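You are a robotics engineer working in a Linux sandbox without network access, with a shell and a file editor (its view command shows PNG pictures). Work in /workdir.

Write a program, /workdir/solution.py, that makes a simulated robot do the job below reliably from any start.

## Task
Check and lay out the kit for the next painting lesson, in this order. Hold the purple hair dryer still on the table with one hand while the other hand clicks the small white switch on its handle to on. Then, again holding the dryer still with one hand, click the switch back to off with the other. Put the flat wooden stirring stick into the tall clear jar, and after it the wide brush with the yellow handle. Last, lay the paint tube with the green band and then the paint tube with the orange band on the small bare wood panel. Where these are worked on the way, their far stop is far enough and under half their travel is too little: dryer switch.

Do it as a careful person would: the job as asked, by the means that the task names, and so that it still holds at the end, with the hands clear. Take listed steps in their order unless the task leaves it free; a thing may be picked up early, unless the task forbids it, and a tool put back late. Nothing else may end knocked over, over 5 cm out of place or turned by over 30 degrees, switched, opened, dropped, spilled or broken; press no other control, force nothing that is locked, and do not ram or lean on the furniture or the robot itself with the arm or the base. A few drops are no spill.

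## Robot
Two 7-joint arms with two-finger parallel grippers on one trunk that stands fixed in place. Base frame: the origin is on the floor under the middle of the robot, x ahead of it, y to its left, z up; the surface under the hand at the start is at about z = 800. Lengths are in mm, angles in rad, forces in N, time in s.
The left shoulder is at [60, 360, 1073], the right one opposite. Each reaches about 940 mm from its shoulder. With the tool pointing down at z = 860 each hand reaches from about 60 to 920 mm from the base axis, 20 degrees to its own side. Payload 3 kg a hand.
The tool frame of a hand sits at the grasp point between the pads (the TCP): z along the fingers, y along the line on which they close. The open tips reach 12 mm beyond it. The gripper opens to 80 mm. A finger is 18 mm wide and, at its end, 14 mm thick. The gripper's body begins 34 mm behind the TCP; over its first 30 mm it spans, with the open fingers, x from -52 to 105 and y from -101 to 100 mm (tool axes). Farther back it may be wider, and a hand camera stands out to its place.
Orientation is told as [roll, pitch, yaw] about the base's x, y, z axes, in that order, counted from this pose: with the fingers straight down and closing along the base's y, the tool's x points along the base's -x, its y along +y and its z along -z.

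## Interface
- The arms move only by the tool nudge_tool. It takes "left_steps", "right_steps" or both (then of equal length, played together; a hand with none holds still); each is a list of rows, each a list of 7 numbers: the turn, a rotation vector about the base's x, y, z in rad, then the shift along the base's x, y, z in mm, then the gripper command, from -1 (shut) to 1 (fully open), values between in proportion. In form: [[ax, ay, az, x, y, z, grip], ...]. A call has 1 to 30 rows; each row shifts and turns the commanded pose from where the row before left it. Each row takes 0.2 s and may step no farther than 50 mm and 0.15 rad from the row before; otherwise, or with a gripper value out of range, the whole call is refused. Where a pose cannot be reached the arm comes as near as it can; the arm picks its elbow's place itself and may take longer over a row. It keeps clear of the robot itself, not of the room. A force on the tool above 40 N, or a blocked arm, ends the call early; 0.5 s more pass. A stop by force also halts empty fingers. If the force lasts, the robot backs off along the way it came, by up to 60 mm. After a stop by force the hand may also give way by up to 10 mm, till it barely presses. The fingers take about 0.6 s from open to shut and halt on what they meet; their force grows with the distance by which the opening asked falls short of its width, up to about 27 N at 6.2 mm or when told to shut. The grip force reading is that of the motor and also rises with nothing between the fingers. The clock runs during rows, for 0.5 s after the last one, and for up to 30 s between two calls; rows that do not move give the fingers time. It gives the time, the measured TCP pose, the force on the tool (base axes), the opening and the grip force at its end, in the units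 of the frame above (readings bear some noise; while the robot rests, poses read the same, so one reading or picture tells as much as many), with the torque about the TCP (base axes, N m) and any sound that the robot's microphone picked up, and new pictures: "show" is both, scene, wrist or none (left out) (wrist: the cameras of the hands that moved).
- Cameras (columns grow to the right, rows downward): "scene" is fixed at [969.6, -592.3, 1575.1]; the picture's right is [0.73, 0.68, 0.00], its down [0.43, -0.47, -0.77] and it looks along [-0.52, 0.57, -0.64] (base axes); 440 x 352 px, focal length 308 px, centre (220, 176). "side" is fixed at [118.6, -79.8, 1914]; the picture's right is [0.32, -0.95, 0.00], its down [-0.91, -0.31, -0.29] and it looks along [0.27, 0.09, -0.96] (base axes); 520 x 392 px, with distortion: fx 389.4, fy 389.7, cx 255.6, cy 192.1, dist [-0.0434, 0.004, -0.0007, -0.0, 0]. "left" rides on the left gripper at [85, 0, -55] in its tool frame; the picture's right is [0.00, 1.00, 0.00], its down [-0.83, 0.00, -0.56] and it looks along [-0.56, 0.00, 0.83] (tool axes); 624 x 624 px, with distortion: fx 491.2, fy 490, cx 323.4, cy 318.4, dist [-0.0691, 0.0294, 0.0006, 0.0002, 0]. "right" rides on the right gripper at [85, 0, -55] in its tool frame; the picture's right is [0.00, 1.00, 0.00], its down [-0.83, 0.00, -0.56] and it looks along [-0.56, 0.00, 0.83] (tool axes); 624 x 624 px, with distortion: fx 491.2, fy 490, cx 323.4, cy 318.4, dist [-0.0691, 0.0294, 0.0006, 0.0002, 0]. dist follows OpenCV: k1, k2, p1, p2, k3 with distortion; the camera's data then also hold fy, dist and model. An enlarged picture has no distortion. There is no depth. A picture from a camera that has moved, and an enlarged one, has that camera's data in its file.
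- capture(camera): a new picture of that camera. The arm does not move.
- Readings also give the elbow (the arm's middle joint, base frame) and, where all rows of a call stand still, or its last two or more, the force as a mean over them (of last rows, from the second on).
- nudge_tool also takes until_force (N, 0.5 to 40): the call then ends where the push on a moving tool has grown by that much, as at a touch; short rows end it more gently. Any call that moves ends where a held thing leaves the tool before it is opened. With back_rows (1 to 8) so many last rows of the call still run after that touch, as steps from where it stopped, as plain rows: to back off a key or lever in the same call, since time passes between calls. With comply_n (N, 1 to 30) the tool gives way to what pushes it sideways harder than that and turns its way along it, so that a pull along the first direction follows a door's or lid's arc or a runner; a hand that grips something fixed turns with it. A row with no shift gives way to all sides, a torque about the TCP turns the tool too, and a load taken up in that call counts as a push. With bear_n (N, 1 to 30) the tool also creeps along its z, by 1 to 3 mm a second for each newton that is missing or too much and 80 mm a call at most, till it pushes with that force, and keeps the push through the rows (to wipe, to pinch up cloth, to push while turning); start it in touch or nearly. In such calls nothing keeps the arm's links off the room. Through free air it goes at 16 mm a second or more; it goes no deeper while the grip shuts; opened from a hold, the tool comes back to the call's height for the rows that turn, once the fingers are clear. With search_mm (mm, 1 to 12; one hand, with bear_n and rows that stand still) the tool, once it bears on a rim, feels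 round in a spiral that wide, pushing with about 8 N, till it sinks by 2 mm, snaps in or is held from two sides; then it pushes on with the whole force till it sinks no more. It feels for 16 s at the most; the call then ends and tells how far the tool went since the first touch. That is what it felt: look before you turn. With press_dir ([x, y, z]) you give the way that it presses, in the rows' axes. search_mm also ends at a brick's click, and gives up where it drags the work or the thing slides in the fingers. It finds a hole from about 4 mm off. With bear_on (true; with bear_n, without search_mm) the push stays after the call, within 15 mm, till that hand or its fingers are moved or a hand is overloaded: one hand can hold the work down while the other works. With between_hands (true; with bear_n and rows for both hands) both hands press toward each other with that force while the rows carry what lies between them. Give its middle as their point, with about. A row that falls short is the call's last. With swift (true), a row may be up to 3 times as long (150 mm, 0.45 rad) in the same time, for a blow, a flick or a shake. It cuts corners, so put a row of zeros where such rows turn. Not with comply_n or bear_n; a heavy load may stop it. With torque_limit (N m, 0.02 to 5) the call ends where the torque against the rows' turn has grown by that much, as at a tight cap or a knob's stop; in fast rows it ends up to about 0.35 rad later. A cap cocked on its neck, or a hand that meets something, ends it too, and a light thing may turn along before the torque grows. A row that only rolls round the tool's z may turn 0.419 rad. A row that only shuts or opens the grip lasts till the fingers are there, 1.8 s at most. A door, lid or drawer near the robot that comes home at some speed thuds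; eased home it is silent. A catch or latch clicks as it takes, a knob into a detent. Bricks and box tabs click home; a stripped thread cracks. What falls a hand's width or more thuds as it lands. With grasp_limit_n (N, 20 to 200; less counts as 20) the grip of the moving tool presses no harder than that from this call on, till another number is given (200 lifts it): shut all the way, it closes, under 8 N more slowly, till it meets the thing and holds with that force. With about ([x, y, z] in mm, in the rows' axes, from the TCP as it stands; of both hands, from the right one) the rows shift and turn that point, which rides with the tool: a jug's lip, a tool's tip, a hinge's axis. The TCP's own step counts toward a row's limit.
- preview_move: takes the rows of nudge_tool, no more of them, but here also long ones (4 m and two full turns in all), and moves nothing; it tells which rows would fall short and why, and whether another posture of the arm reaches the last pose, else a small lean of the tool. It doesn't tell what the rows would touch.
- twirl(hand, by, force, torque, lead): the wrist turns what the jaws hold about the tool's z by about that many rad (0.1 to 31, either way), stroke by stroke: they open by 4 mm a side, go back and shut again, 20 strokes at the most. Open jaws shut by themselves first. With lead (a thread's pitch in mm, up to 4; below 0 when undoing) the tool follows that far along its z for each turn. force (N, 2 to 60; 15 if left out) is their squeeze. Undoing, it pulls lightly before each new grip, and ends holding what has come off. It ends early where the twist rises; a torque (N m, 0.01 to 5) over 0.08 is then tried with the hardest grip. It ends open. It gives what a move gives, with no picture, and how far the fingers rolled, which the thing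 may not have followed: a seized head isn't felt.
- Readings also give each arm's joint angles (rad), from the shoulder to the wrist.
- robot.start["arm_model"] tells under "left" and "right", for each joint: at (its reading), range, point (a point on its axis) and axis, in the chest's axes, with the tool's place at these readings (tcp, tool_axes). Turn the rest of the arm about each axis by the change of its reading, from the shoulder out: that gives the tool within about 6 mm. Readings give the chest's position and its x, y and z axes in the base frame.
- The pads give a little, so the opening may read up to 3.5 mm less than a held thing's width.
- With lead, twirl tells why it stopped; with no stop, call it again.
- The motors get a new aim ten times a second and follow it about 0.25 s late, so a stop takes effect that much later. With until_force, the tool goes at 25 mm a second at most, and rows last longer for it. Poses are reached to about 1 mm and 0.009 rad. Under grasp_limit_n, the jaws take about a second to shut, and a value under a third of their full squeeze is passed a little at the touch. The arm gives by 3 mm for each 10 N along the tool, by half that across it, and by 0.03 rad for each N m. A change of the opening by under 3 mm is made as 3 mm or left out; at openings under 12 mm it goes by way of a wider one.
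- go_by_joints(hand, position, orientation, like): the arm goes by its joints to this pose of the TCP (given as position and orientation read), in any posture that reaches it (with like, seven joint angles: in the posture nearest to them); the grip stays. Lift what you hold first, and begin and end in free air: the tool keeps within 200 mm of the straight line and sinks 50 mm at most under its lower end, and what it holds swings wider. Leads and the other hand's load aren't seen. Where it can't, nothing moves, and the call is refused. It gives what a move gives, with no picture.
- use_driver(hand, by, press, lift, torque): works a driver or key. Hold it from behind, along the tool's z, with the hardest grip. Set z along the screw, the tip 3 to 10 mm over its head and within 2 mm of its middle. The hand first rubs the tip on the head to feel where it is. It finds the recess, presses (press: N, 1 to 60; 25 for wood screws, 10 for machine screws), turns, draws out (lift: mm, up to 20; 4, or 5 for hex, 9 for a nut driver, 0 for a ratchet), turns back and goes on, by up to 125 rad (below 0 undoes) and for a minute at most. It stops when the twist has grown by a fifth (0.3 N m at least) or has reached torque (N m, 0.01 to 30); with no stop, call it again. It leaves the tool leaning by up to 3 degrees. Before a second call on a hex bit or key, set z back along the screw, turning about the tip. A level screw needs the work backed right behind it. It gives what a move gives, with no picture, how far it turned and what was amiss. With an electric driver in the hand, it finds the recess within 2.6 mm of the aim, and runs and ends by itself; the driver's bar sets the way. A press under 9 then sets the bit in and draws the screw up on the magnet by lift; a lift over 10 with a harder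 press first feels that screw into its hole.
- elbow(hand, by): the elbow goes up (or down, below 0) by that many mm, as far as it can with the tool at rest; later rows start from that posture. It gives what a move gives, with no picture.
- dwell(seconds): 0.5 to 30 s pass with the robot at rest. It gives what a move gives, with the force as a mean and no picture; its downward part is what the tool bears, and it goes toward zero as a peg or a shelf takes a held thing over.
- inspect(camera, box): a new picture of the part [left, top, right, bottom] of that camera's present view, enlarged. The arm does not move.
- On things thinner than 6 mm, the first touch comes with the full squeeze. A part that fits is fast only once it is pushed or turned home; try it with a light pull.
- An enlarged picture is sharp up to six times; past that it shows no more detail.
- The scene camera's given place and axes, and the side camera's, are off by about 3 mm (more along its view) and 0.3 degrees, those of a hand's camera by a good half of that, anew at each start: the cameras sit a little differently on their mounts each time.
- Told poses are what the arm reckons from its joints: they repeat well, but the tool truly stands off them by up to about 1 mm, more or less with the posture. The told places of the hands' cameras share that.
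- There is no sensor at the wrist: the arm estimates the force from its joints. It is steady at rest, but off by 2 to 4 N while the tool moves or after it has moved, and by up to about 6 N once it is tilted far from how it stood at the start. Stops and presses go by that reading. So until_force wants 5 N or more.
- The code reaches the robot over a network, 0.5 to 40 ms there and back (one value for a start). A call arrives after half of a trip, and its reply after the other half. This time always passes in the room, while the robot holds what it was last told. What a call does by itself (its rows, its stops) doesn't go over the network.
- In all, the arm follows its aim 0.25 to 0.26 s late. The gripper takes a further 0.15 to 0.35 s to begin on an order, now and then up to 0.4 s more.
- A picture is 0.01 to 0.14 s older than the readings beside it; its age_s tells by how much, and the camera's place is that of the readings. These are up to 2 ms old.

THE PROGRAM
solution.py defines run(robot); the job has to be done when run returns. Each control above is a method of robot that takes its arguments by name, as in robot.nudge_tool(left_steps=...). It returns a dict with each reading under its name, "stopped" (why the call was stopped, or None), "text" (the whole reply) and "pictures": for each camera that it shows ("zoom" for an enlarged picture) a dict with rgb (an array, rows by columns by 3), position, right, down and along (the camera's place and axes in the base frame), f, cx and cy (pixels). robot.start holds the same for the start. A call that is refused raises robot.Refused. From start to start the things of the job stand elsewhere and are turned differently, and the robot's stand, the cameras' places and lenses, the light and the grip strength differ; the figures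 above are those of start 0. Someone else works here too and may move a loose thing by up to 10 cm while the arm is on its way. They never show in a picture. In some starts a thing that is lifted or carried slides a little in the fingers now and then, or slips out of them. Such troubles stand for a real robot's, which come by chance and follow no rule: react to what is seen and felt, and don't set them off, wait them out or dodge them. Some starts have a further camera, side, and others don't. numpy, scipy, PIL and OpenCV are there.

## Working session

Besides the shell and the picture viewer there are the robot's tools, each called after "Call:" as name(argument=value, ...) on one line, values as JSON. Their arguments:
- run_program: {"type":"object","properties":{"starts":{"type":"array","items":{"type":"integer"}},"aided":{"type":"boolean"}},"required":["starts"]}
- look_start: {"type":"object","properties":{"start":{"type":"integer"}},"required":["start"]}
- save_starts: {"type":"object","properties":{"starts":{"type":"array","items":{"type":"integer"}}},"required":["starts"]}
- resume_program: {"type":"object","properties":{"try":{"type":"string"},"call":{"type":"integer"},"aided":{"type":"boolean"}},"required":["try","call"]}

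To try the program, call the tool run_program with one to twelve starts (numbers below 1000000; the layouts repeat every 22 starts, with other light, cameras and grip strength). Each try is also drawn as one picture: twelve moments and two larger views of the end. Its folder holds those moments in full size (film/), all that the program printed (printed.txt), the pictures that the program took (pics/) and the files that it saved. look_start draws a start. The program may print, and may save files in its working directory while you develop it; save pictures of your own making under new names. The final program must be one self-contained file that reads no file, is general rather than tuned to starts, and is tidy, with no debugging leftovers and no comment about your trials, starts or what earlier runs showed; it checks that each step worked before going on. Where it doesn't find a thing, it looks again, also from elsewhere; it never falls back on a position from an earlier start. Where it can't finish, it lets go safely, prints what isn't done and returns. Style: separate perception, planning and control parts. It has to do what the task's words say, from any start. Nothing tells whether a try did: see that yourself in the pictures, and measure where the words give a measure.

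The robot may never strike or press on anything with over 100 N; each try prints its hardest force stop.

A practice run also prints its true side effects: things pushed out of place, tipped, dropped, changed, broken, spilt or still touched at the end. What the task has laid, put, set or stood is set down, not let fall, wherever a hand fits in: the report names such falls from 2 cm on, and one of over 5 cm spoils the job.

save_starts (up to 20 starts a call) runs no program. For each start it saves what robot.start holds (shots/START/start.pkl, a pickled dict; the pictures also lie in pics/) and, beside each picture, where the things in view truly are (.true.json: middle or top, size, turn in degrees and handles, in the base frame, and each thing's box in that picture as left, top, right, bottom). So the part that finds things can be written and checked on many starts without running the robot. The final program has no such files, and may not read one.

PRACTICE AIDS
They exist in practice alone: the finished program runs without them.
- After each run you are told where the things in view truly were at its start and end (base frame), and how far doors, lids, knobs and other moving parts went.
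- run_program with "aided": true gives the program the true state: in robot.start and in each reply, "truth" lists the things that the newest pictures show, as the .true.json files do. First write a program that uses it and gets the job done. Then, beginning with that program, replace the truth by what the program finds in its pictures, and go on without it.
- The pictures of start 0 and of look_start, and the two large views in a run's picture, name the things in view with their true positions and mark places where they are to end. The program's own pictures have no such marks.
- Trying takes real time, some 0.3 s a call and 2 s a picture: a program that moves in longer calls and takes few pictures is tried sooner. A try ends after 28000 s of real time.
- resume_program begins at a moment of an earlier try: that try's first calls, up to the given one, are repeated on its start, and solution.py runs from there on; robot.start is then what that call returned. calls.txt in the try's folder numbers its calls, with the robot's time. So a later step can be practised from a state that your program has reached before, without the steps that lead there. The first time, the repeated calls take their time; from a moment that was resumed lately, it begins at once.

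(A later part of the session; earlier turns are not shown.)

```bash
cd /workdir; ls; wc -l src/*.py dev/*.py; cat src/a_head.py src/b0_world.py
```

```text
dev
pics
runs
shots
solution.py
src
start0
  139 src/a_head.py
   20 src/b0_world.py
  201 src/c_plan.py
  295 src/d_task.py
   65 src/e_ctrl.py
   36 dev/base.py
   85 dev/job1.py
   32 dev/kin0.py
   13 dev/mont.py
   14 dev/t_model.py
   26 dev/t_plan.py
   22 dev/tab.py
    6 dev/truthlib.py
  954 total
"""Check the hair dryer and lay out the painting kit with a two-armed robot.

Lengths are in mm, angles in rad, places in the robot's base frame.
The parts are: geometry, the things' shapes, perception, planning, control, and the job itself.
"""
import itertools
from dataclasses import dataclass, replace

import cv2
import numpy as np
from scipy import ndimage, optimize
from scipy.spatial.transform import Rotation

HANDS = ("left", "right")
TABLE = 800.0
UP = np.array([0.0, 0.0, 1.0])


class Trouble(Exception):
    """A step could not be carried out."""


# ======================================================================================
# Geometry
# ======================================================================================

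TOOL_DOWN = np.diag([-1.0, 1.0, -1.0])


def unit(vector):
    return np.asarray(vector, float) / np.linalg.norm(vector)


def heading(angle):
    return np.array([np.cos(angle), np.sin(angle), 0.0])


def turn(axis, angle):
    return Rotation.from_rotvec(unit(axis) * angle).as_matrix()


def other(hand):
    return HANDS[1 - HANDS.index(hand)]


@dataclass(frozen=True)
class Pose:
    """A frame: its origin, and its axes as the columns of a matrix."""
    at: np.ndarray
    axes: np.ndarray

    @staticmethod
    def flat(at, angle):
        return Pose(np.array(at, float), turn(UP, angle))

    @property
    def yaw(self):
        return float(np.arctan2(self.axes[1, 0], self.axes[0, 0]))

    def __matmul__(self, inner):
        return Pose(self.at + self.axes @ inner.at, self.axes @ inner.axes)

    def inverse(self):
        return Pose(-self.axes.T @ self.at, self.axes.T)

    def shifted(self, by):
        return Pose(self.at + by, self.axes)

    def apply(self, points):
        return np.asarray(points, float) @ self.axes.T + self.at

    def carry(self, balls):
        """Moves balls (rows of x, y, z, radius) from this frame into the outer one."""
        return np.column_stack([self.apply(balls[:, :3]), balls[:, 3]])

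    def angle_to(self, goal):
        return float(Rotation.from_matrix(goal.axes @ self.axes.T).magnitude())


def tool_axes(pitch, side=1, roll=0.0):
    """Axes of a tool that reaches down and closes along y.

    Its fingers lean by pitch toward +x and by roll about x; its camera is on the given side of x.
    """
    z = np.array([np.sin(pitch), 0.0, -np.cos(pitch)])
    x = side * np.array([np.cos(pitch), 0.0, np.sin(pitch)])
    return turn([1, 0, 0], roll) @ np.column_stack([x, np.cross(z, x), z])


def chain(start, end, count):
    """A row of balls, given the first and the last as x, y, z, radius."""
    return np.linspace(np.array(start, float), np.array(end, float), count)


def ring(radius, height, count):
    angles = np.linspace(0, 2 * np.pi, count, endpoint=False)
    return np.column_stack([radius * np.cos(angles), radius * np.sin(angles), np.full(count, float(height))])


# ======================================================================================
# The things' shapes. Each has its own frame, with the origin on the table and z up.
# ======================================================================================

DRYER, STICK, BRUSH, JAR, PANEL = "hair dryer", "stirring stick", "brush", "jar", "wood panel"
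GREEN, ORANGE = "green paint tube", "orange paint tube"

# Dryer: the origin is under the crossing of the two axes; x runs along the handle, y to the nozzle.
DRYER_AXIS = 35.0
BARREL_PROFILE = ([-52, -42, 34, 112, 130], [25, 35, 35, 24.7, 23])
HANDLE_END = 155.0
KNOB_OFF, KNOB_TRAVEL, KNOB_TOP = 68.5, 13.0, 59.0
# Stick, brush (x toward the bristles), tube (x toward the cap), panel: origin under the middle.
LENGTH = {STICK: 150.0, BRUSH: 200.0, GREEN: 118.0, ORANGE: 118.0}
AXIS_HEIGHT = {STICK: 1.5, BRUSH: 4.5, GREEN: 11.0, ORANGE: 11.0}
PANEL_SIZE = (152.0, 127.0, 9.0)
JAR_RADIUS, JAR_FOOT, JAR_HEIGHT, JAR_FLOOR = 48.5, 43.0, 170.0, 5.0


def barrel_radius(along):
    return np.interp(along, *BARREL_PROFILE)


JAR_RIM = np.column_stack([ring(JAR_RADIUS - 2, JAR_HEIGHT - 2, 64), np.full(64, 2.5)])
TUBE_BALLS = np.vstack([chain([-52, -15, 2, 7], [0, -6, 9, 11], 5), chain([-52, 15, 2, 7], [0, 6, 9, 11], 5),
                        chain([12, 0, 11, 16], [48, 0, 15, 13], 4)])
BALLS = {
    DRYER: np.vstack([[[0, y, DRYER_AXIS, barrel_radius(y) + 0.5] for y in range(-26, 115, 14)],
                      [[x, 122, DRYER_AXIS + z, 9] for x, z, _ in ring(15, 0, 8)],
                      chain([45, 0, DRYER_AXIS, 17], [142, 0, DRYER_AXIS, 15], 8)]),
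    STICK: np.vstack([chain([-72, y, 0, 4], [72, y, 0, 4], 14) for y in (-5, 5)]),
    BRUSH: np.vstack([chain([-97, 0, 4, 4], [45, 0, 5, 6], 15)]
                     + [chain([60, y / 2, 4, 7], [94, y, 4, 7], 4) for y in (-8, 8)]),
    GREEN: TUBE_BALLS,
    ORANGE: TUBE_BALLS,
    PANEL: np.array([[x, y, 0, 11] for x in np.linspace(-68, 68, 8) for y in (-55, 55)]
                    + [[x, y, 0, 11] for x in (-68, 68) for y in np.linspace(-36, 36, 5)], float),
    JAR: np.vstack([chain([0, 0, 30, JAR_FOOT + 4], [0, 0, 125, JAR_RADIUS + 2], 5),
                    np.column_stack([ring(JAR_RADIUS - 15, JAR_HEIGHT - 13, 16), np.full(16, 18.0)])]),
}


class World:
    """What is known of where the things are."""

    def __init__(self):
        self.places = {}
        self.in_jar = {}

    def balls(self, name):
        return self.places[name].carry(BALLS[name])

    def inside(self, name):
        return np.vstack([NO_BALLS, *self.in_jar.values()])

    def lies_on_panel(self, name):
        if name not in self.places or PANEL not in self.places:
            return False
        at = (self.places[PANEL].inverse() @ self.places[name]).at
        return bool((np.abs(at[:2]) < np.array(PANEL_SIZE[:2]) / 2).all())
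```

```bash
cd /workdir; cat src/c_plan.py
```

```text
# ======================================================================================
# Planning: the arms' model
# ======================================================================================

# The hand in its tool frame: boxes (middle, half sizes), and balls for the other arm to keep off.
HAND_BOXES = np.array([[0, 0, -52, 20, 102, 18], [0, 0, -89, 26, 102, 19], [-40, 0, -63, 12, 18, 19],
                       [91, 0, -65, 17, 14, 16], [52, 0, -83, 26, 6, 14]], float)
HAND_BALLS = np.vstack([chain([0, -84, -52, 24], [0, 84, -52, 24], 9), chain([0, -78, -84, 30], [0, 78, -84, 30], 7),
                        [[-38, 0, -63, 27], [91, 0, -65, 22], [55, 0, -83, 16]]])
WRIST_BALLS = np.array([[0, 0, -125, 47], [0, 0, -165, 48], [0, 0, -205, 48], [0, 0, -245, 48],
                        [-45, -45, -128, 28], [-45, 45, -128, 28]], float)
CAMERA_AT = np.array([85.0, 0.0, -55.0])
CAMERA_PITCH = np.arctan2(0.56, 0.83)
TIP = 11.5
JOINT_MARGIN = 0.22
NO_BALLS = np.zeros((0, 4))
TRUNK_BALLS = np.vstack([chain([-105, 0, 760, 45], [-105, 0, 1700, 45], 16)]
                        + [chain([60, y, 800, 100], [60, y, 990, 75], 3) for y in (-360, 360)])
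# The arms stay within this span of y, clear of what stands or hangs beside the work place.
WORK_SPAN = (-540.0, 680.0)


def finger_boxes(opening):
    half = opening / 2
    return np.array([box for side in (-1, 1) for box in (
        [0, side * (half + 7.5), 2, 9, 7.5, 9.5], [0, side * (half + 15), -14, 10, 10, 7],
        [0, side * (half + 20), -27, 11, 8, 7])], float)


def tip_drop(axes, opening):
    """How far the lowest point of the fingers lies under the TCP."""
    corner = 3.0
    up = axes[2]
    return (9 - corner) * abs(up[0]) + (TIP - corner) * abs(up[2]) + corner + (opening / 2 + 14) * abs(up[1])


def box_gaps(boxes, at, axes, balls):
    """For each of many tool poses, the least distance from the boxes to any ball."""
    if not len(balls):
        return np.full(len(at), np.inf)
    local = ((balls[None, :, :3] - at[:, None]) @ axes).astype(np.float32)
    least = np.full(len(at), np.inf)
    for box in boxes.astype(np.float32):
        outside = np.maximum(np.abs(local - box[:3]) - box[3:], 0)
        gaps = np.sqrt(np.einsum("nmk,nmk->nm", outside, outside)) - balls[:, 3]
        least = np.minimum(least, gaps.min(1))
    return least


def box_extent(boxes, at, axes, index):
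    """For each of many tool poses, the least and the greatest coordinate that the boxes reach."""
    row = axes[:, index]
    middle, half = at[:, index, None] + row @ boxes[:, :3].T, np.abs(row) @ boxes[:, 3:].T
    return (middle - half).min(1), (middle + half).max(1)


def ball_gaps(centres, radii, balls):
    """For each of many sets of balls, the least distance to any of the given balls."""
    if not len(balls) or not len(radii):
        return np.full(len(centres), np.inf)
    squares = (centres ** 2).sum(2)[..., None] + (balls[:, :3] ** 2).sum(1) - 2 * centres @ balls[:, :3].T
    return (np.sqrt(np.maximum(squares, 0)) - balls[:, 3] - radii[:, None]).min((1, 2))


class Arm:
    """Kinematics and bulk of one arm. Joint angles come as rows, many postures at once."""

    def __init__(self, model, chest):
        self.zero = np.array(model["at"])
        self.low, self.high = np.array(model["range"]).T
        self.points = chest.apply(model["point"])
        self.axes = np.array([chest.axes @ unit(axis) for axis in model["axis"]])
        self.tool = chest @ Pose(np.array(model["tcp"]), Rotation.from_matrix(np.array(model["tool_axes"]).T).as_matrix())
        self.inward = -np.sign(self.points[0, 1])
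        self.skews = [np.cross(np.eye(3), axis) for axis in self.axes]

    def forward(self, joints):
        """The TCP, the tool's axes, and each joint's point and axis."""
        joints = np.atleast_2d(joints)
        rotation, shift = np.tile(np.eye(3), (len(joints), 1, 1)), np.zeros((len(joints), 3))
        points, axes = [], []
        for point, axis, skew, angle in zip(self.points, self.axes, self.skews, (joints - self.zero).T):
            points.append(rotation @ point + shift)
            axes.append(rotation @ axis)
            angle = angle[:, None, None]
            rotation = rotation @ (np.eye(3) + np.sin(angle) * skew + (1 - np.cos(angle)) * (skew @ skew))
            shift = points[-1] - rotation @ point
        return rotation @ self.tool.at + shift, rotation @ self.tool.axes, np.stack(points, 1), np.stack(axes, 1)

    def pose(self, joints):
        at, axes, _, _ = self.forward(joints)
        return Pose(at[0], axes[0])

    def solve(self, joints, at, axes, rounds, spread=0.0):
        """Moves the postures onto the tool poses by least joint steps; spread eases them off the limits."""
        for done in range(rounds + 1):
            now_at, now_axes, points, lines = self.forward(joints)
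            error = np.hstack([(at - now_at) / 400,
                               Rotation.from_matrix(axes @ now_axes.transpose(0, 2, 1)).as_rotvec()])
            size = np.linalg.norm(error, axis=1, keepdims=True)
            if done == rounds:
                return joints, size[:, 0] < 0.003
            error *= np.minimum(1, 0.5 / (size + 1e-9))
            jacobian = np.concatenate([np.cross(lines, now_at[:, None] - points) / 400, lines], 2)
            ease = np.maximum(0, self.low + 0.55 - joints) - np.maximum(0, joints - self.high + 0.55)
            ease *= spread * (done < rounds - 4)
            error -= np.einsum("njk,nj->nk", jacobian, ease)
            gram = jacobian.transpose(0, 2, 1) @ jacobian + (2e-4 + 0.02 * np.minimum(size, 0.5))[..., None] * np.eye(6)
            joints = joints + ease + (jacobian @ np.linalg.solve(gram, error[..., None]))[..., 0]
            joints = np.clip(joints, self.low + 0.02, self.high - 0.02)

    def reach(self, at, axes, swivel):
        """Elbow-up postures for the tool poses, with the elbow swung aside by about swivel."""
        offset = at - 200 * axes[:, :, 2] - self.points[0]
        joints = np.tile([0.0, 0.2, 0.0, 2.0, 0.0, 1.0, 0.0], (len(at), 1))
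        joints[:, 0] = np.arctan2(offset[:, 1], np.maximum(offset[:, 0], 60)) * np.sign(self.axes[0, 2]) - swivel
        joints[:, 2] = swivel
        _, now_axes, _, lines = self.forward(joints)
        twist = np.arctan2(np.einsum("nk,nk->n", np.cross(now_axes[:, :, 1], axes[:, :, 1]), lines[:, 6]),
                           np.einsum("nk,nk->n", now_axes[:, :, 1], axes[:, :, 1]))
        middle = (self.low[6] + self.high[6]) / 2
        joints[:, 6] = np.clip((twist - middle + np.pi) % (2 * np.pi) - np.pi + middle, self.low[6], self.high[6])
        return self.solve(joints, at, axes, 22, spread=0.6)

    def strain(self, joints):
        """How awkward each posture is: near a limit, stretched out, or twisted."""
        margin = np.minimum(joints - self.low, self.high - joints)
        cost = 12 * (np.maximum(0, 0.5 - margin) ** 2).sum(1) + 8 * np.maximum(0, 1.0 - joints[:, 3]) ** 2
        cost += 0.25 * joints[:, 2] ** 2 + 0.1 * joints[:, 4] ** 2 + 0.5 * np.maximum(0, np.abs(joints[:, 0]) - 1.3) ** 2
        return np.where((margin.min(1) < JOINT_MARGIN) | (joints[:, 3] < 0.65), np.inf, cost)

    def links(self, joints):
        """The tool poses, and balls round the links from the shoulder to the wrist."""
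        at, axes, points, lines = self.forward(joints)
        shoulder, bend, elbow, wrist = points[:, 0], points[:, 2], points[:, 3], points[:, 4]
        back = lines[:, 4] * np.sign(np.einsum("nk,nk->n", lines[:, 4], elbow - wrist))[:, None]
        aside = self.inward * lines[:, 5]
        balls = [(shoulder + side * lines[:, 1], 62) for side in (-70, 70)]
        balls += [(shoulder + (bend - shoulder) * part, 62) for part in (0.4, 0.6, 0.8)]
        balls += [(elbow + side * lines[:, 3], 58) for side in (-55, 55)]
        balls += [(wrist + along * back + side * aside, radius) for along, side, radius in (
            (320, 0, 62), (270, 0, 60), (220, 5, 58), (170, 55, 42), (120, 82, 36), (70, 92, 36),
            (0, 80, 54), (0, 35, 54), (0, -5, 54))]
        balls += [((wrist + at - 207 * axes[:, :, 2]) / 2, 50)]
        balls += [(at + axes @ ball[:3], ball[3]) for ball in WRIST_BALLS]
        return at, axes, np.stack([centre for centre, _ in balls], 1), np.array([radius for _, radius in balls], float)

    def bulk(self, joints, opening=80.0):
        """Balls round the whole arm in one posture, as an obstacle for the other arm."""
        at, axes, centres, radii = self.links(joints)
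        fingers = np.column_stack([finger_boxes(opening)[:, :3], np.full(6, 13.0)])
        return np.vstack([np.column_stack([centres[0], radii]),
                          Pose(at[0], axes[0]).carry(np.vstack([HAND_BALLS, fingers]))])

    def room(self, joints, scene):
        """How much farther than needed each posture keeps from all that it must not touch."""
        at, axes, centres, radii = self.links(joints)
        fingers = finger_boxes(scene.opening)
        hand = np.vstack([HAND_BOXES, fingers])
        body = np.vstack([TRUNK_BALLS, [[*self.points[0], 125]]])
        heights = np.where(centres[..., 0] + radii > 150, centres[..., 2] - radii - TABLE, np.inf)
        sides = np.minimum(centres[:, 2:, 1] - radii[2:] - WORK_SPAN[0], WORK_SPAN[1] - centres[:, 2:, 1] - radii[2:])
        right_end, left_end = box_extent(hand, at, axes, 1)
        gaps = [heights.min(1) - 22, sides.min(1), right_end - WORK_SPAN[0], WORK_SPAN[1] - left_end,
                ball_gaps(centres, radii, np.vstack([scene.things, scene.tall])) - 22,
                ball_gaps(centres, radii, scene.partner) - 25,
                ball_gaps(centres[:, 13:], radii[13:], body) - 20,
                ball_gaps(centres[:, 2:13], radii[2:13], TRUNK_BALLS[:16]) - 20,
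                box_gaps(hand, at, axes, body) - 25,
                box_gaps(hand, at, axes, scene.partner) - 14,
                box_gaps(hand, at, axes, scene.tall) - 12,
                3 * (box_extent(HAND_BOXES, at, axes, 2)[0] - TABLE - 5),
                3 * (box_gaps(HAND_BOXES, at, axes, np.vstack([scene.things, scene.target])) - 3),
                5 * (box_gaps(fingers, at, axes, scene.things) - 1.5)]
        forearm = centres[:, 7:16]
        for ball in HAND_BALLS[[0, 8, 9, 15, 17]]:
            apart = np.linalg.norm(forearm - (at + axes @ ball[:3])[:, None], axis=2) - radii[7:16] - ball[3]
            gaps.append(2 * (apart.min(1) - 8))
        if len(scene.load):
            load = at[:, None] + scene.load[:, :3] @ axes.transpose(0, 2, 1)
            gaps.append(ball_gaps(load, scene.load[:, 3], np.vstack([scene.things, scene.tall, scene.partner, body])) - 15)
            gaps.append(load[..., 2].min(1) - TABLE - 30)
        return np.min(gaps, 0)


@dataclass(frozen=True)
class Scene:
    """What one arm has to keep clear of, as balls, and what its hand is like meanwhile."""
    things: np.ndarray
    tall: np.ndarray
    partner: np.ndarray
    target: np.ndarray = None
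    load: np.ndarray = None
    opening: float = 80.0

    def __post_init__(self):
        for name in ("target", "load"):
            if getattr(self, name) is None:
                object.__setattr__(self, name, NO_BALLS)
```

```bash
cd /workdir; cat src/d_task.py
```

```text
# ======================================================================================
# Planning: where the hands go
# ======================================================================================

SWIVELS = (0.0, -0.7, 0.7)
OPENING = {STICK: 34.0, BRUSH: 30.0, GREEN: 52.0, ORANGE: 52.0}
LET_GO = {STICK: 25.0, BRUSH: 24.0, GREEN: 45.0, ORANGE: 45.0}
KNOB_OPENING = 26.0
HOVER = 130.0


@dataclass
class Station:
    """A piece of work: the tool's poses from the working one outward, and the arm's posture at each."""
    hand: str
    poses: list
    joints: np.ndarray
    cost: float
    grip: Pose = None


def stack(poses):
    return np.array([pose.at for pose in poses]), np.array([pose.axes for pose in poses])


def raised(pose, *heights):
    return [pose] + [pose.shifted(UP * height) for height in heights]


def camera_pose(target, distance, yaw, lean):
    """The tool pose from which the hand's camera looks at the target, leaning toward yaw."""
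    axes = turn(UP, yaw) @ tool_axes(lean - CAMERA_PITCH, -1)
    along = np.sin(lean) * heading(yaw) - np.cos(lean) * UP
    return Pose(np.asarray(target) - distance * along - axes @ CAMERA_AT, axes)


def grips(name, reseat=False):
    """Ways to take a thing from the table: tool poses in the thing's frame, each with a cost."""
    def grip(along, pitch, side, roll=0.0, height=0.0, lift=0.0):
        axes = tool_axes(pitch, side, roll)
        return Pose(np.array([along, 0, max(height, tip_drop(axes, OPENING[name]) + lift)]), axes)

    if name in (GREEN, ORANGE):
        return [(grip(along, pitch, side, roll, 13.5, 1.5), abs(along - 20) / 25 + 2 * pitch ** 2 + 25 * roll ** 2)
                for along in (20, 32, 8) for pitch in (0, -0.25, 0.25, -0.5, 0.5, -0.7, 0.7) for side in (1, -1)
                for roll in (0, -0.1, 0.1, -0.2, 0.2)]
    if reseat:
        return [(grip(along, pitch, side), abs(along) / 60 + pitch ** 2) for along in (0, -25, 25, -50, 50, -65)
                for pitch in (0, -0.35, 0.35) for side in (1, -1)]
    if name == STICK:
        ends = [Pose.flat([0, 0, 0], angle) for angle in (0, np.pi)]
        return [(end @ grip(inset - 75, pitch, 1), 0.0) for end in ends for inset in (10, 22)
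                for pitch in (0.8, 0.7, 0.58, 0.42)]
    return [(grip(inset - 100, pitch, side), abs(inset - 30) / 30) for inset in (30, 20, 42)
            for pitch, side in ((0.7, 1), (0.5, 1), (0.3, 1), (0.1, 1), (0.25, -1))]


class Planner:
    """Chooses postures and paths, given where the things are and how the arms stand."""

    def __init__(self, arms, world):
        self.arms, self.world = arms, world

    def scene(self, partner, target=None, without=(), **hand):
        """The obstacles for one arm; partner is the other arm's bulk, target the thing to be touched."""
        balls = {name: self.world.balls(name) for name in self.world.places if name not in without}
        target = balls.pop(target, NO_BALLS)
        tall = balls.pop(JAR, NO_BALLS)
        return Scene(np.vstack([NO_BALLS, *balls.values()]), tall, partner, target, **hand)

    def stations(self, hand, paths, scene, costs=0.0):
        """Of the paths (lists of tool poses), those that the arm can follow, the best first."""
        if not paths:
            return []
        arm, count = self.arms[hand], len(paths)
        index = np.tile(np.arange(count), len(SWIVELS))
        cost = np.broadcast_to(np.asarray(costs, float), count)[index]
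        trail = []
        for step in range(len(paths[0])):
            at, axes = stack([path[step] for path in paths])
            if trail:
                joints, found = arm.solve(trail[-1], at[index], axes[index], 5)
            else:
                joints, found = arm.reach(at[index], axes[index], np.repeat(SWIVELS, count))
            cost = cost + np.where(found, arm.strain(joints), np.inf) / len(paths[0])
            keep = np.isfinite(cost)
            room = arm.room(joints[keep], scene) if keep.any() else np.zeros(0)
            cost[keep] += np.where(room > 0, 0.002 * np.maximum(0, 20 - room) ** 2, np.inf)
            keep = np.isfinite(cost)
            if not keep.any():
                return []
            index, cost, trail = index[keep], cost[keep], [joints[keep] for joints in trail + [joints]]
        trail = np.stack(trail, 1)
        return [Station(hand, paths[index[k]], trail[k], float(cost[k])) for k in np.argsort(cost)]

    def route(self, hand, start, goal, scene):
        """Postures that lead from start to goal through free air, straight in the joints between them."""
        arm = self.arms[hand]
        ends = np.array([start, goal])
        slack = np.minimum(arm.room(ends, scene), 12.0) - 2
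        at, axes, _, _ = arm.forward(ends)
        floor = min(at[:, 2].min() - 15, TABLE + 130)

        def free(postures):
            legs = [np.linspace(a, b, int(np.abs(b - a).max() / 0.04) + 2) for a, b in zip(postures, postures[1:])]
            path = np.vstack(legs)
            from_ends = np.abs(path[:, None] - ends).max(2)
            needed = np.minimum((slack + 60 * from_ends).min(1), 20.0)
            return arm.forward(path)[0][:, 2].min() > floor and (arm.room(path, scene) > needed).all()

        if free(ends):
            return [goal]
        rng = np.random.default_rng(0)
        middle = ends.mean(0)
        lifted = [arm.solve(ends, at + UP * height, axes, 8)[0] for height in (80, 160, 260)]
        detours = [[pair[0]] for pair in lifted] + [[pair[1]] for pair in lifted] + [list(pair) for pair in lifted]
        for spread in np.linspace(0.1, 0.9, 60):
            via = np.clip(middle + spread * rng.normal(size=7) - [0, spread / 2, 0, 0, 0, 0, 0], arm.low + 0.25, arm.high - 0.25)
            detours += [[via], [lifted[1][0], via, lifted[1][1]]]
        detours.sort(key=lambda vias: np.linalg.norm(np.diff([start, *vias, goal], axis=0)[:, :6], axis=1).sum())
        for vias in detours:
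            if np.isfinite(arm.strain(np.array(vias))).all() and free([start, *vias, goal]):
                return [*vias, goal]
        return None

    def legs(self, hand, start, goal):
        """Splits a straight move in the joints until the tool's path stays near the chord of each piece."""
        at = self.arms[hand].forward(np.linspace(start, goal, 15))[0]
        stray = np.linalg.norm(at - np.linspace(at[0], at[-1], 15), axis=1).max()
        if stray < 130 and at[:, 2].min() > min(at[0, 2], at[-1, 2]) - 25:
            return [goal]
        middle = (start + goal) / 2
        return self.legs(hand, start, middle) + self.legs(hand, middle, goal)

    def rest(self, hand):
        """A posture out of the other arm's way."""
        arm = self.arms[hand]
        at = arm.points[0] + [270, 10 * -arm.inward, 230]
        return arm.reach(at[None], TOOL_DOWN[None], 0.0)[0][0]

    def resting_bulk(self, hand):
        return self.arms[hand].bulk(self.rest(hand))

    def views(self, hand, now, target, scene, distances=(300, 360), leans=(0.0, 0.25, 0.5)):
        """Stations from which the hand's camera sees the target."""
        choices = list(itertools.product(distances, leans, np.linspace(-np.pi, np.pi, 12, endpoint=False)))
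        stations = self.stations(hand, [[camera_pose(target, far, yaw, lean)] for far, lean, yaw in choices], scene,
                                 [3 * lean ** 2 + (far - distances[0]) / 200 for far, lean, _ in choices])
        return sorted(stations, key=lambda station: station.cost + 0.25 * np.linalg.norm(station.joints[0] - now))

    # ---- the dryer ----

    def holds(self, hand):
        """Stations that grip the dryer's barrel near the nozzle, or else the end of its handle."""
        paths, costs = [], []
        sites = [([0, along, DRYER_AXIS], -np.pi / 2, abs(along - 104) / 25) for along in (104, 94, 116)]
        sites.append(([HANDLE_END - 18, 0, DRYER_AXIS], np.pi, 1.5))
        for (at, yaw, cost), pitch, side, roll in itertools.product(
                sites, (0.15, 0.3, 0.45, 0.6, 0.75), (1, -1), (0, -0.2, 0.2, -0.4, 0.4)):
            axes = tool_axes(pitch, side, roll)
            pose = self.world.places[DRYER] @ Pose.flat(at, yaw) @ Pose(np.zeros(3), axes)
            if pose.at[2] - tip_drop(axes, 72) > TABLE + 4:
                back = pose.shifted(-45 * pose.axes[:, 2])
                paths.append([pose, back, back.shifted(UP * 90)])
                costs.append(cost + pitch ** 2 + 3 * roll ** 2)
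        return self.stations(hand, paths, self.scene(self.resting_bulk(other(hand)), DRYER, opening=72.0), costs)

    @staticmethod
    def pinch(knob, pitch, side):
        """The tool pose that takes the switch's knob by its sides; knob is the frame on its top."""
        axes = tool_axes(pitch, side)
        return knob @ Pose(np.array([-(TIP - 3) * np.sin(pitch), 0, tip_drop(axes, 0) - 6.0]), axes)

    def clicks(self, hand, partner):
        """Stations that pinch the switch at either end of its travel."""
        knob = self.world.places[DRYER] @ Pose.flat([KNOB_OFF, 0, KNOB_TOP], 0)
        paths, costs = [], []
        for pitch, side in itertools.product((0, -0.15, 0.15, -0.3, 0.3, -0.45), (1, -1)):
            off = self.pinch(knob, pitch, side)
            paths.append([off.shifted(-(KNOB_TRAVEL + 3) * knob.axes[:, 0]), *raised(off, 45, 100)])
            costs.append(8 * pitch ** 2)
        return self.stations(hand, paths, self.scene(partner, DRYER, opening=KNOB_OPENING), costs)

    def hold_and_click(self):
        """Pairs of stations, one to hold the dryer and one to work its switch, the best first."""
        pairs = []
        for holder in HANDS:
            holds = self.holds(holder)
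            if not holds:
                continue
            postures = np.array([hold.joints[0] for hold in holds])
            for click in self.clicks(other(holder), NO_BALLS)[:14]:
                bulk = np.vstack([self.arms[click.hand].bulk(joints, KNOB_OPENING) for joints in click.joints])
                room = self.arms[holder].room(postures, Scene(NO_BALLS, NO_BALLS, bulk, opening=55.0))
                costs = [hold.cost + click.cost + 0.004 * max(0, 25 - gap) ** 2 if gap > 0 else np.inf
                         for hold, gap in zip(holds, room)]
                if np.isfinite(min(costs)):
                    pairs.append((min(costs), holds[int(np.argmin(costs))], click))
        return [pair[1:] for pair in sorted(pairs, key=lambda pair: pair[0])]

    # ---- picking up and putting down ----

    def picks(self, hand, name, reseat=False):
        """Stations that take the thing from the table, the best one for each grip."""
        place, options = self.world.places[name], grips(name, reseat)
        paths = [raised(place @ grip, 30, HOVER) for grip, _ in options]
        scene = self.scene(self.resting_bulk(other(hand)), name, opening=OPENING[name])
        best = {}
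        for station in self.stations(hand, paths, scene, [cost for _, cost in options]):
            best.setdefault(id(station.poses), replace(station, grip=place.inverse() @ station.poses[0]))
        return list(best.values())

    def into_jar(self, hand, name, grip):
        """Stations that stand the held thing in the jar, leaning away from the hand, as deep as the hand allows."""
        jar, foot = self.world.places[JAR].at, Pose.flat([LENGTH[name] / 2, 0, AXIS_HEIGHT[name]], 0)
        if grip.at[0] > 0:
            foot = Pose.flat([0, 0, 0], np.pi) @ foot
        held = foot.inverse() @ grip
        boxes = np.vstack([HAND_BOXES, finger_boxes(LET_GO[name])])
        heights = np.arange(JAR_FLOOR, 60, 1.5)
        inside = self.world.inside(JAR)
        paths, costs = [], []
        for lean, forward, aside in itertools.product((0.25, 0.12), (-20, -8, 4), (0, -14, 14) if len(inside) else (0,)):
            axes = turn([0, 1, 0], lean) @ np.array([[0, 0, -1.0], [0, -1, 0], [-1, 0, 0]])
            pose = Pose(np.array([forward, aside, 0.0]), axes) @ held
            gaps = box_gaps(boxes, pose.at + heights[:, None] * UP, np.tile(pose.axes, (len(heights), 1, 1)), JAR_RIM)
            clear = np.minimum.accumulate(gaps[::-1])[::-1] > 5
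            if not clear.any():
                continue
            height = heights[clear.argmax()]
            fall = height - JAR_FLOOR
            shaft = np.array([forward, aside, height]) - np.linspace(0, JAR_HEIGHT - height, 12)[:, None] * axes[:, 0]
            wall = JAR_FOOT - 3 + (JAR_RADIUS - JAR_FOOT) * shaft[:, 2] / JAR_HEIGHT - np.hypot(shaft[:, 0], shaft[:, 1])
            if fall > 36 or wall.min() < 14:
                continue
            mouth = pose.shifted([-forward, -aside, JAR_HEIGHT + 25])
            for yaw in np.linspace(-np.pi, np.pi, 16, endpoint=False):
                frame = Pose.flat(jar, yaw)
                path = [frame @ pose.shifted(UP * height), frame @ mouth]
                path.insert(1, Pose((path[0].at + path[1].at) / 2, path[0].axes))
                crowding = ball_gaps(frame.apply(shaft[:8])[None], np.full(8, 8.0), inside)[0]
                paths.append(path)
                costs.append((fall / 12) ** 2 + 0.02 * max(0, 22 - wall.min()) ** 2 + 0.01 * max(0, 10 - crowding) ** 2)
        scene = self.scene(self.resting_bulk(other(hand)), without=(name, JAR, STICK), opening=LET_GO[name])
        stations = self.stations(hand, paths, scene, costs)
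        if not stations:
            return []
        _, _, centres, radii = self.arms[hand].links(np.array([station.joints[0] for station in stations]))
        gaps = ball_gaps(centres, radii, self.world.balls(JAR))
        return [station for station, gap in zip(stations, gaps) if gap > 15]

    def onto_panel(self, hand, name, grip, slots):
        """Stations that lay the held tube at one of the slots: places in the panel's frame, each with a cost."""
        panel = self.world.places[PANEL]
        paths = [raised(panel @ slot @ grip, 30, 100) for slot, _ in slots]
        scene = self.scene(self.resting_bulk(other(hand)), without=(name, PANEL), opening=LET_GO[name])
        return self.stations(hand, paths, scene, [cost for _, cost in slots])

    def slots(self, name):
        """Places for a tube that lie within the panel and leave room for the other tube."""
        panel, top = self.world.places[PANEL], PANEL_SIZE[2]
        fellow = ORANGE if name == GREEN else GREEN
        if not self.world.lies_on_panel(fellow):
            return ([(Pose.flat([0, y, top], yaw), 0.0) for y in (-31, 31) for yaw in (0, np.pi)]
                    + [(Pose.flat([x, 0, top], yaw), 1.5) for x in (-38, 38) for yaw in (-np.pi / 2, np.pi / 2)])
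        taken, options = panel.inverse().carry(self.world.balls(fellow)), []
        for x, y, yaw in itertools.product(np.arange(-45, 46, 7.5), np.arange(-37.5, 38, 7.5), np.radians(np.arange(0, 360, 15))):
            slot = Pose.flat([x, y, top], yaw)
            balls = slot.carry(TUBE_BALLS)
            edge = (np.array(PANEL_SIZE[:2]) / 2 - np.abs(balls[:, :2]) - balls[:, 3:]).min()
            if edge > -12:
                gap = ball_gaps(balls[None, :, :3], balls[:, 3], taken)[0]
                if gap > 5:
                    options.append((slot, 0.012 * max(0, 12 - edge) ** 2 + 0.006 * max(0, 24 - gap) ** 2))
        return sorted(options, key=lambda option: option[1])[:40]

    def puts(self, hand, name, grip):
        """Stations that put the held thing where the job wants it."""
        if name in (STICK, BRUSH):
            return self.into_jar(hand, name, grip)
        return self.onto_panel(hand, name, grip, self.slots(name))

    def transfers(self, name):
        """Stations that take the thing so that it can be put in its place afterwards, the best first."""
        picks = sorted((pick for hand in HANDS for pick in self.picks(hand, name)), key=lambda pick: pick.cost)
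        plans = []
        for pick in picks:
            if plans and pick.cost > min(plan.cost for plan in plans) - 0.3:
                break
            puts = self.puts(pick.hand, name, pick.grip)
            if puts:
                plans.append(replace(pick, cost=pick.cost + puts[0].cost))
        return sorted(plans, key=lambda plan: plan.cost)
```

```bash
cd /workdir; cat src/e_ctrl.py dev/job1.py dev/truthlib.py dev/t_plan.py
```

```text
# ======================================================================================
# Control
# ======================================================================================

class Driver:
    """Moves the arms and keeps their latest readings."""

    def __init__(self, robot):
        self.robot, self.state = robot, robot.start
        self.openings = {hand: 80.0 for hand in HANDS}

    def call(self, control, **arguments):
        try:
            reply = getattr(self.robot, control)(**arguments)
        except self.robot.Refused as refusal:
            raise Trouble(f"{control} was refused: {refusal}") from refusal
        if "left_position" in reply:
            self.state = reply
        return reply

    def pose(self, hand):
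        axes = Rotation.from_euler("xyz", self.state[f"{hand}_orientation"]).as_matrix() @ TOOL_DOWN
        return Pose(np.array(self.state[f"{hand}_position"]), axes)

    def joints(self, hand):
        return np.array(self.state[f"{hand}_joint angles"])

    def width(self, hand):
        return self.state[f"{hand}_gripper_width"]

    def force(self, hand):
        return np.array(self.state[f"{hand}_ft_force"])

    def rows(self, hand, rows, **options):
        """Plays rows of turn and shift with the grip as it is. Tells why they were cut short, if they were."""
        grip = float(np.clip(self.openings[hand] / 40 - 1, -1, 1))
        steps = [[*map(float, row), grip] for row in rows]
        for first in range(0, len(steps), 30):
            stopped = self.call("nudge_tool", **{f"{hand}_steps": steps[first:first + 30]}, **options)["stopped"]
            if stopped:
                return stopped
        return None

    def slide(self, hand, goal, step=30.0, **options):
        """Moves the tool in a straight line."""
        now = self.pose(hand)
        move = np.r_[Rotation.from_matrix(goal.axes @ now.axes.T).as_rotvec(), goal.at - now.at]
        count = int(max(1, np.ceil(np.linalg.norm(move[3:]) / step), np.ceil(np.linalg.norm(move[:3]) / 0.12)))
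        return self.rows(hand, [move / count] * count, **options)

    def shift(self, hand, by, step=30.0, **options):
        return self.slide(hand, self.pose(hand).shifted(by), step, **options)

    def jaws(self, hand, opening, **options):
        self.openings[hand] = opening
        self.rows(hand, [np.zeros(6)], **options)
        return self.width(hand)

    def swing(self, hand, pose, joints):
        """Moves the arm by its joints into the posture that has this tool pose."""
        orientation = Rotation.from_matrix(pose.axes @ TOOL_DOWN).as_euler("xyz")
        return self.call("go_by_joints", hand=hand, position=pose.at.tolist(), orientation=orientation.tolist(),
                         like=joints.tolist())["stopped"]
import pickle
np.set_printoptions(precision=2,suppress=True,linewidth=200)
class LogDriver(Driver):
    truth={}; log=[]
    def call(self,control,**a):
        r=super().call(control,**a)
        for t in r.get('truth') or []: self.truth[t['name']]=t
        h=a.get('hand') or ('left' if 'left_steps' in a else 'right')
        self.log.append((control,a,{k:v for k,v in r.items() if k!='pictures'}))
        if 'left_position' in r:
            extra={k:v for k,v in r.items() if not k.startswith(('left','right','chest')) and k not in('text','truth','pictures','time_s','stopped')}
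            print(f"  [{len(self.log)}] {r['time_s']} {control[:5]} {h} p={r[h+'_position']} F={r[h+'_ft_force']} w={r[h+'_gripper_width']} gf={r[h+'_grip_force']} {r['stopped'] or ''} {extra or ''}")
        return r
class Job:
    def __init__(s,robot):
        st=robot.start; s.d=LogDriver(robot); s.w=World()
        for t in st['truth']: s.d.truth[t['name']]=t
        chest=Pose(np.array(st['chest position']),np.array(st['chest axes']).T)
        s.arms={h:Arm(st['arm_model'][h],chest) for h in HANDS}; s.P=Planner(s.arms,s.w); s.done=set()
    def see(s,cam=None):
        if cam: s.d.call('capture',camera=cam)
        for n,t in s.d.truth.items():
            if n in NAMES and NAMES[n] not in s.done:
                p=truth_place(t); o=s.w.places.get(NAMES[n])
                if o is not None and np.linalg.norm(o.at-p.at)>5: print('MOVED',n,o.at,p.at)
                s.w.places[NAMES[n]]=p
    def tr(s,n):
        t=s.d.truth[n]; print('TRUTH',n,{k:v for k,v in t.items() if k in('centre','yaw','tilt','now','foot_top_z')})
    def travel(s,h,q,load=None,without=()):
        sc=s.P.scene(s.arms[other(h)].bulk(s.d.joints(other(h))),without=without,load=load)
        a=s.d.joints(h); route=s.P.route(h,a,q,sc)
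        if route is None: raise Trouble('no route')
        for b in route:
            for leg in s.P.legs(h,a,b):
                s.d.swing(h,s.arms[h].pose(leg),leg); e=np.abs(s.d.joints(h)-leg).max()
                if e>0.03: print('posture off',s.d.joints(h),leg)
            a=b
    def rest(s,h):
        if np.abs(s.d.joints(h)-s.P.rest(h)).max()>.1: s.travel(h,s.P.rest(h))
    def dryer(s):
        d=s.d; hold,click=s.P.hold_and_click()[0]; H,C=hold.hand,click.hand
        s.rest(C); s.travel(H,hold.joints[-1]); s.see(H)
        d.jaws(H,72); d.slide(H,hold.poses[1]); d.slide(H,hold.poses[0],15); d.jaws(H,0); s.see('scene'); s.tr('hair dryer')
        d.jaws(C,KNOB_OPENING); s.travel(C,click.joints[-1]); s.see(C); s.tr('dryer switch')
        for direction in (-1,1):
            t=d.truth['dryer switch']; ax=s.w.places[DRYER].axes
            knob=Pose(np.array(t['centre'])+[0,0,4],ax); g=s.w.places[DRYER].inverse()@click.poses[1]
            p=s.P.pinch(knob,np.arcsin(g.axes[0,2]),np.sign(g.axes[0,0]))
            d.slide(C,p.shifted(UP*20)); d.call('capture',camera=C); d.slide(C,p,5,until_force=8); d.jaws(C,0,grasp_limit_n=20); d.call('capture',camera=C); s.tr('dryer switch')
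            for k in range(5):
                d.rows(C,[np.r_[0,0,0,direction*ax[:,0]*1.5]]*2); s.tr('dryer switch')
            d.jaws(C,KNOB_OPENING); d.shift(C,UP*60); s.see(C); s.tr('dryer switch'); s.tr('hair dryer'); print(d.state['text'][-300:])
        d.slide(C,click.poses[-1]); s.rest(C)
        d.jaws(H,72); d.slide(H,hold.poses[1]); d.slide(H,hold.poses[2]); s.tr('hair dryer')
    def move(s,n):
        d=s.d; tn=[k for k,v in NAMES.items() if v==n][0]
        s.see(); pl=s.P.transfers(n)
        if not pl: print('NO PLAN',n); return
        p=pl[0]; h=p.hand; s.rest(other(h)); d.jaws(h,OPENING[n]); s.travel(h,p.joints[-1]); s.see(h); s.tr(tn)
        g=s.w.places[n]@p.grip; print('grasp',n,g.at)
        d.slide(h,g.shifted(UP*30)); s.see(h)
        if n in(STICK,BRUSH):
            d.slide(h,g.shifted(UP*5)); d.shift(h,-UP*9,1,until_force=5)
        else: d.slide(h,g,10,until_force=10)
        d.jaws(h,0,grasp_limit_n=20 if n in(GREEN,ORANGE) else 200); s.tr(tn)
        grip=s.w.places[n].inverse()@d.pose(h)
        d.shift(h,UP*30,10); s.see(h); s.tr(tn); d.shift(h,UP*100); s.done.add(n); del s.w.places[n]
        put=s.P.puts(h,n,grip)[0]
        s.travel(h,put.joints[-1],load=grip.inverse().carry(BALLS[n])); s.see(h); s.tr(tn); o=d.pose(h)@grip.inverse(); print('expected',o.at,np.degrees(np.arcsin(o.axes[2,0])))
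        d.slide(h,put.poses[1]); 
        d.slide(h,put.poses[0].shifted(UP*8)); d.slide(h,put.poses[0].shifted(-UP*(0 if n==STICK else 3)),2,until_force=5); s.see(h); d.call('capture',camera='scene'); s.tr(tn); o=d.pose(h)@grip.inverse(); print('expected',o.at,np.degrees(np.arcsin(o.axes[2,0])))
        d.jaws(h,LET_GO[n]); s.tr(tn)
        if n in(STICK,BRUSH):
            q=d.pose(h); d.shift(h,UP*50-q.axes[:,2]*40); d.shift(h,UP*60); d.jaws(h,80)
            v=s.P.views(h,d.joints(h),s.w.places[JAR].at+UP*170,s.P.scene(s.P.resting_bulk(other(h))),distances=(240,300))[0]; s.travel(h,v.joints[0])
        else: d.shift(h,UP*100); s.w.places[n]=o
        s.see(h); s.tr(tn); s.tr('clear water jar')
def run(robot):
    j=Job(robot)
    try:
        j.see('scene'); j.see('side')
        j.dryer()
        for n in (STICK,BRUSH,GREEN,ORANGE): j.move(n)
        for h in HANDS: j.rest(h)
    finally: pickle.dump(j.d.log,open('log.pkl','wb'))
NAMES={'hair dryer':DRYER,'stirring stick':STICK,'clear water jar':JAR,'yellow gesso brush':BRUSH,'green paint tube':GREEN,'orange paint tube':ORANGE,'bare wood panel':PANEL}
def truth_place(t):
    n=NAMES[t['name']]; yaw=np.radians(t['yaw']); c=np.array([t['centre'][0],t['centre'][1],TABLE])
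    if n==DRYER: return Pose.flat(c,yaw-np.pi/2)@Pose.flat([-59.5,-38,0],0)
    if n==PANEL: return Pose.flat(c,yaw-np.pi/2)
    return Pose.flat(c,yaw)
import pickle,sys,json,time
for f in ['src/a_head.py','src/b0_world.py','src/c_plan.py','src/d_task.py','dev/truthlib.py']: exec(open(f).read())
np.set_printoptions(precision=2,suppress=True,linewidth=200)
def gd(g): return 'x%.0f p%.2f r%.2f s%+d'%(g.at[0],np.arcsin(g.axes[0,2]),np.arcsin(g.axes[1,2]),np.sign(g.axes[0,0]))
for s in map(int,sys.argv[1:]):
    st=pickle.load(open(f'shots/{s}/start.pkl','rb'))
    chest=Pose(np.array(st['chest position']),np.array(st['chest axes']).T)
    arms={h:Arm(st['arm_model'][h],chest) for h in HANDS}
    w=World()
    for c in ['scene','side','left','right']:
        for t in json.load(open(f'shots/{s}/pics/000_{c}.true.json'))['things']:
            if t['name'] in NAMES: w.places[NAMES[t['name']]]=truth_place(t)
    P=Planner(arms,w); t0=time.time()
    pairs=P.hold_and_click()
    if pairs:
        h,c=pairs[0]; g=w.places[DRYER].inverse()@h.poses[0]; k=w.places[DRYER].inverse()@c.poses[1]
        print(s,'hold',h.hand,'%.1f'%h.cost,g.at,g.axes[:,2],'cam',g.axes[:,0].round(1),'click %.1f'%c.cost,gd(k),'t%.1f'%(time.time()-t0))
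    else: print(s,'NO PAIR')
    for n in (STICK,BRUSH,GREEN,ORANGE):
        t0=time.time(); pl=P.transfers(n)
        if not pl: print('   NO',n,[len(P.picks(h,n)) for h in HANDS]); continue
        p=pl[0]; put=P.puts(p.hand,n,p.grip)[0]; o=put.poses[0]@p.grip.inverse()
        ends=o.apply([[LENGTH[n]/2,0,0],[-LENGTH[n]/2,0,0]])
        print('  ',n[:6],p.hand,'cost %.1f put %.1f'%(p.cost,put.cost),gd(p.grip),'low %.0f'%ends[:,2].min(),p.joints[0],put.joints[0],'t%.1f'%(time.time()-t0))
        if n in (GREEN,ORANGE): w.places[n]=o
        else: del w.places[n]
```

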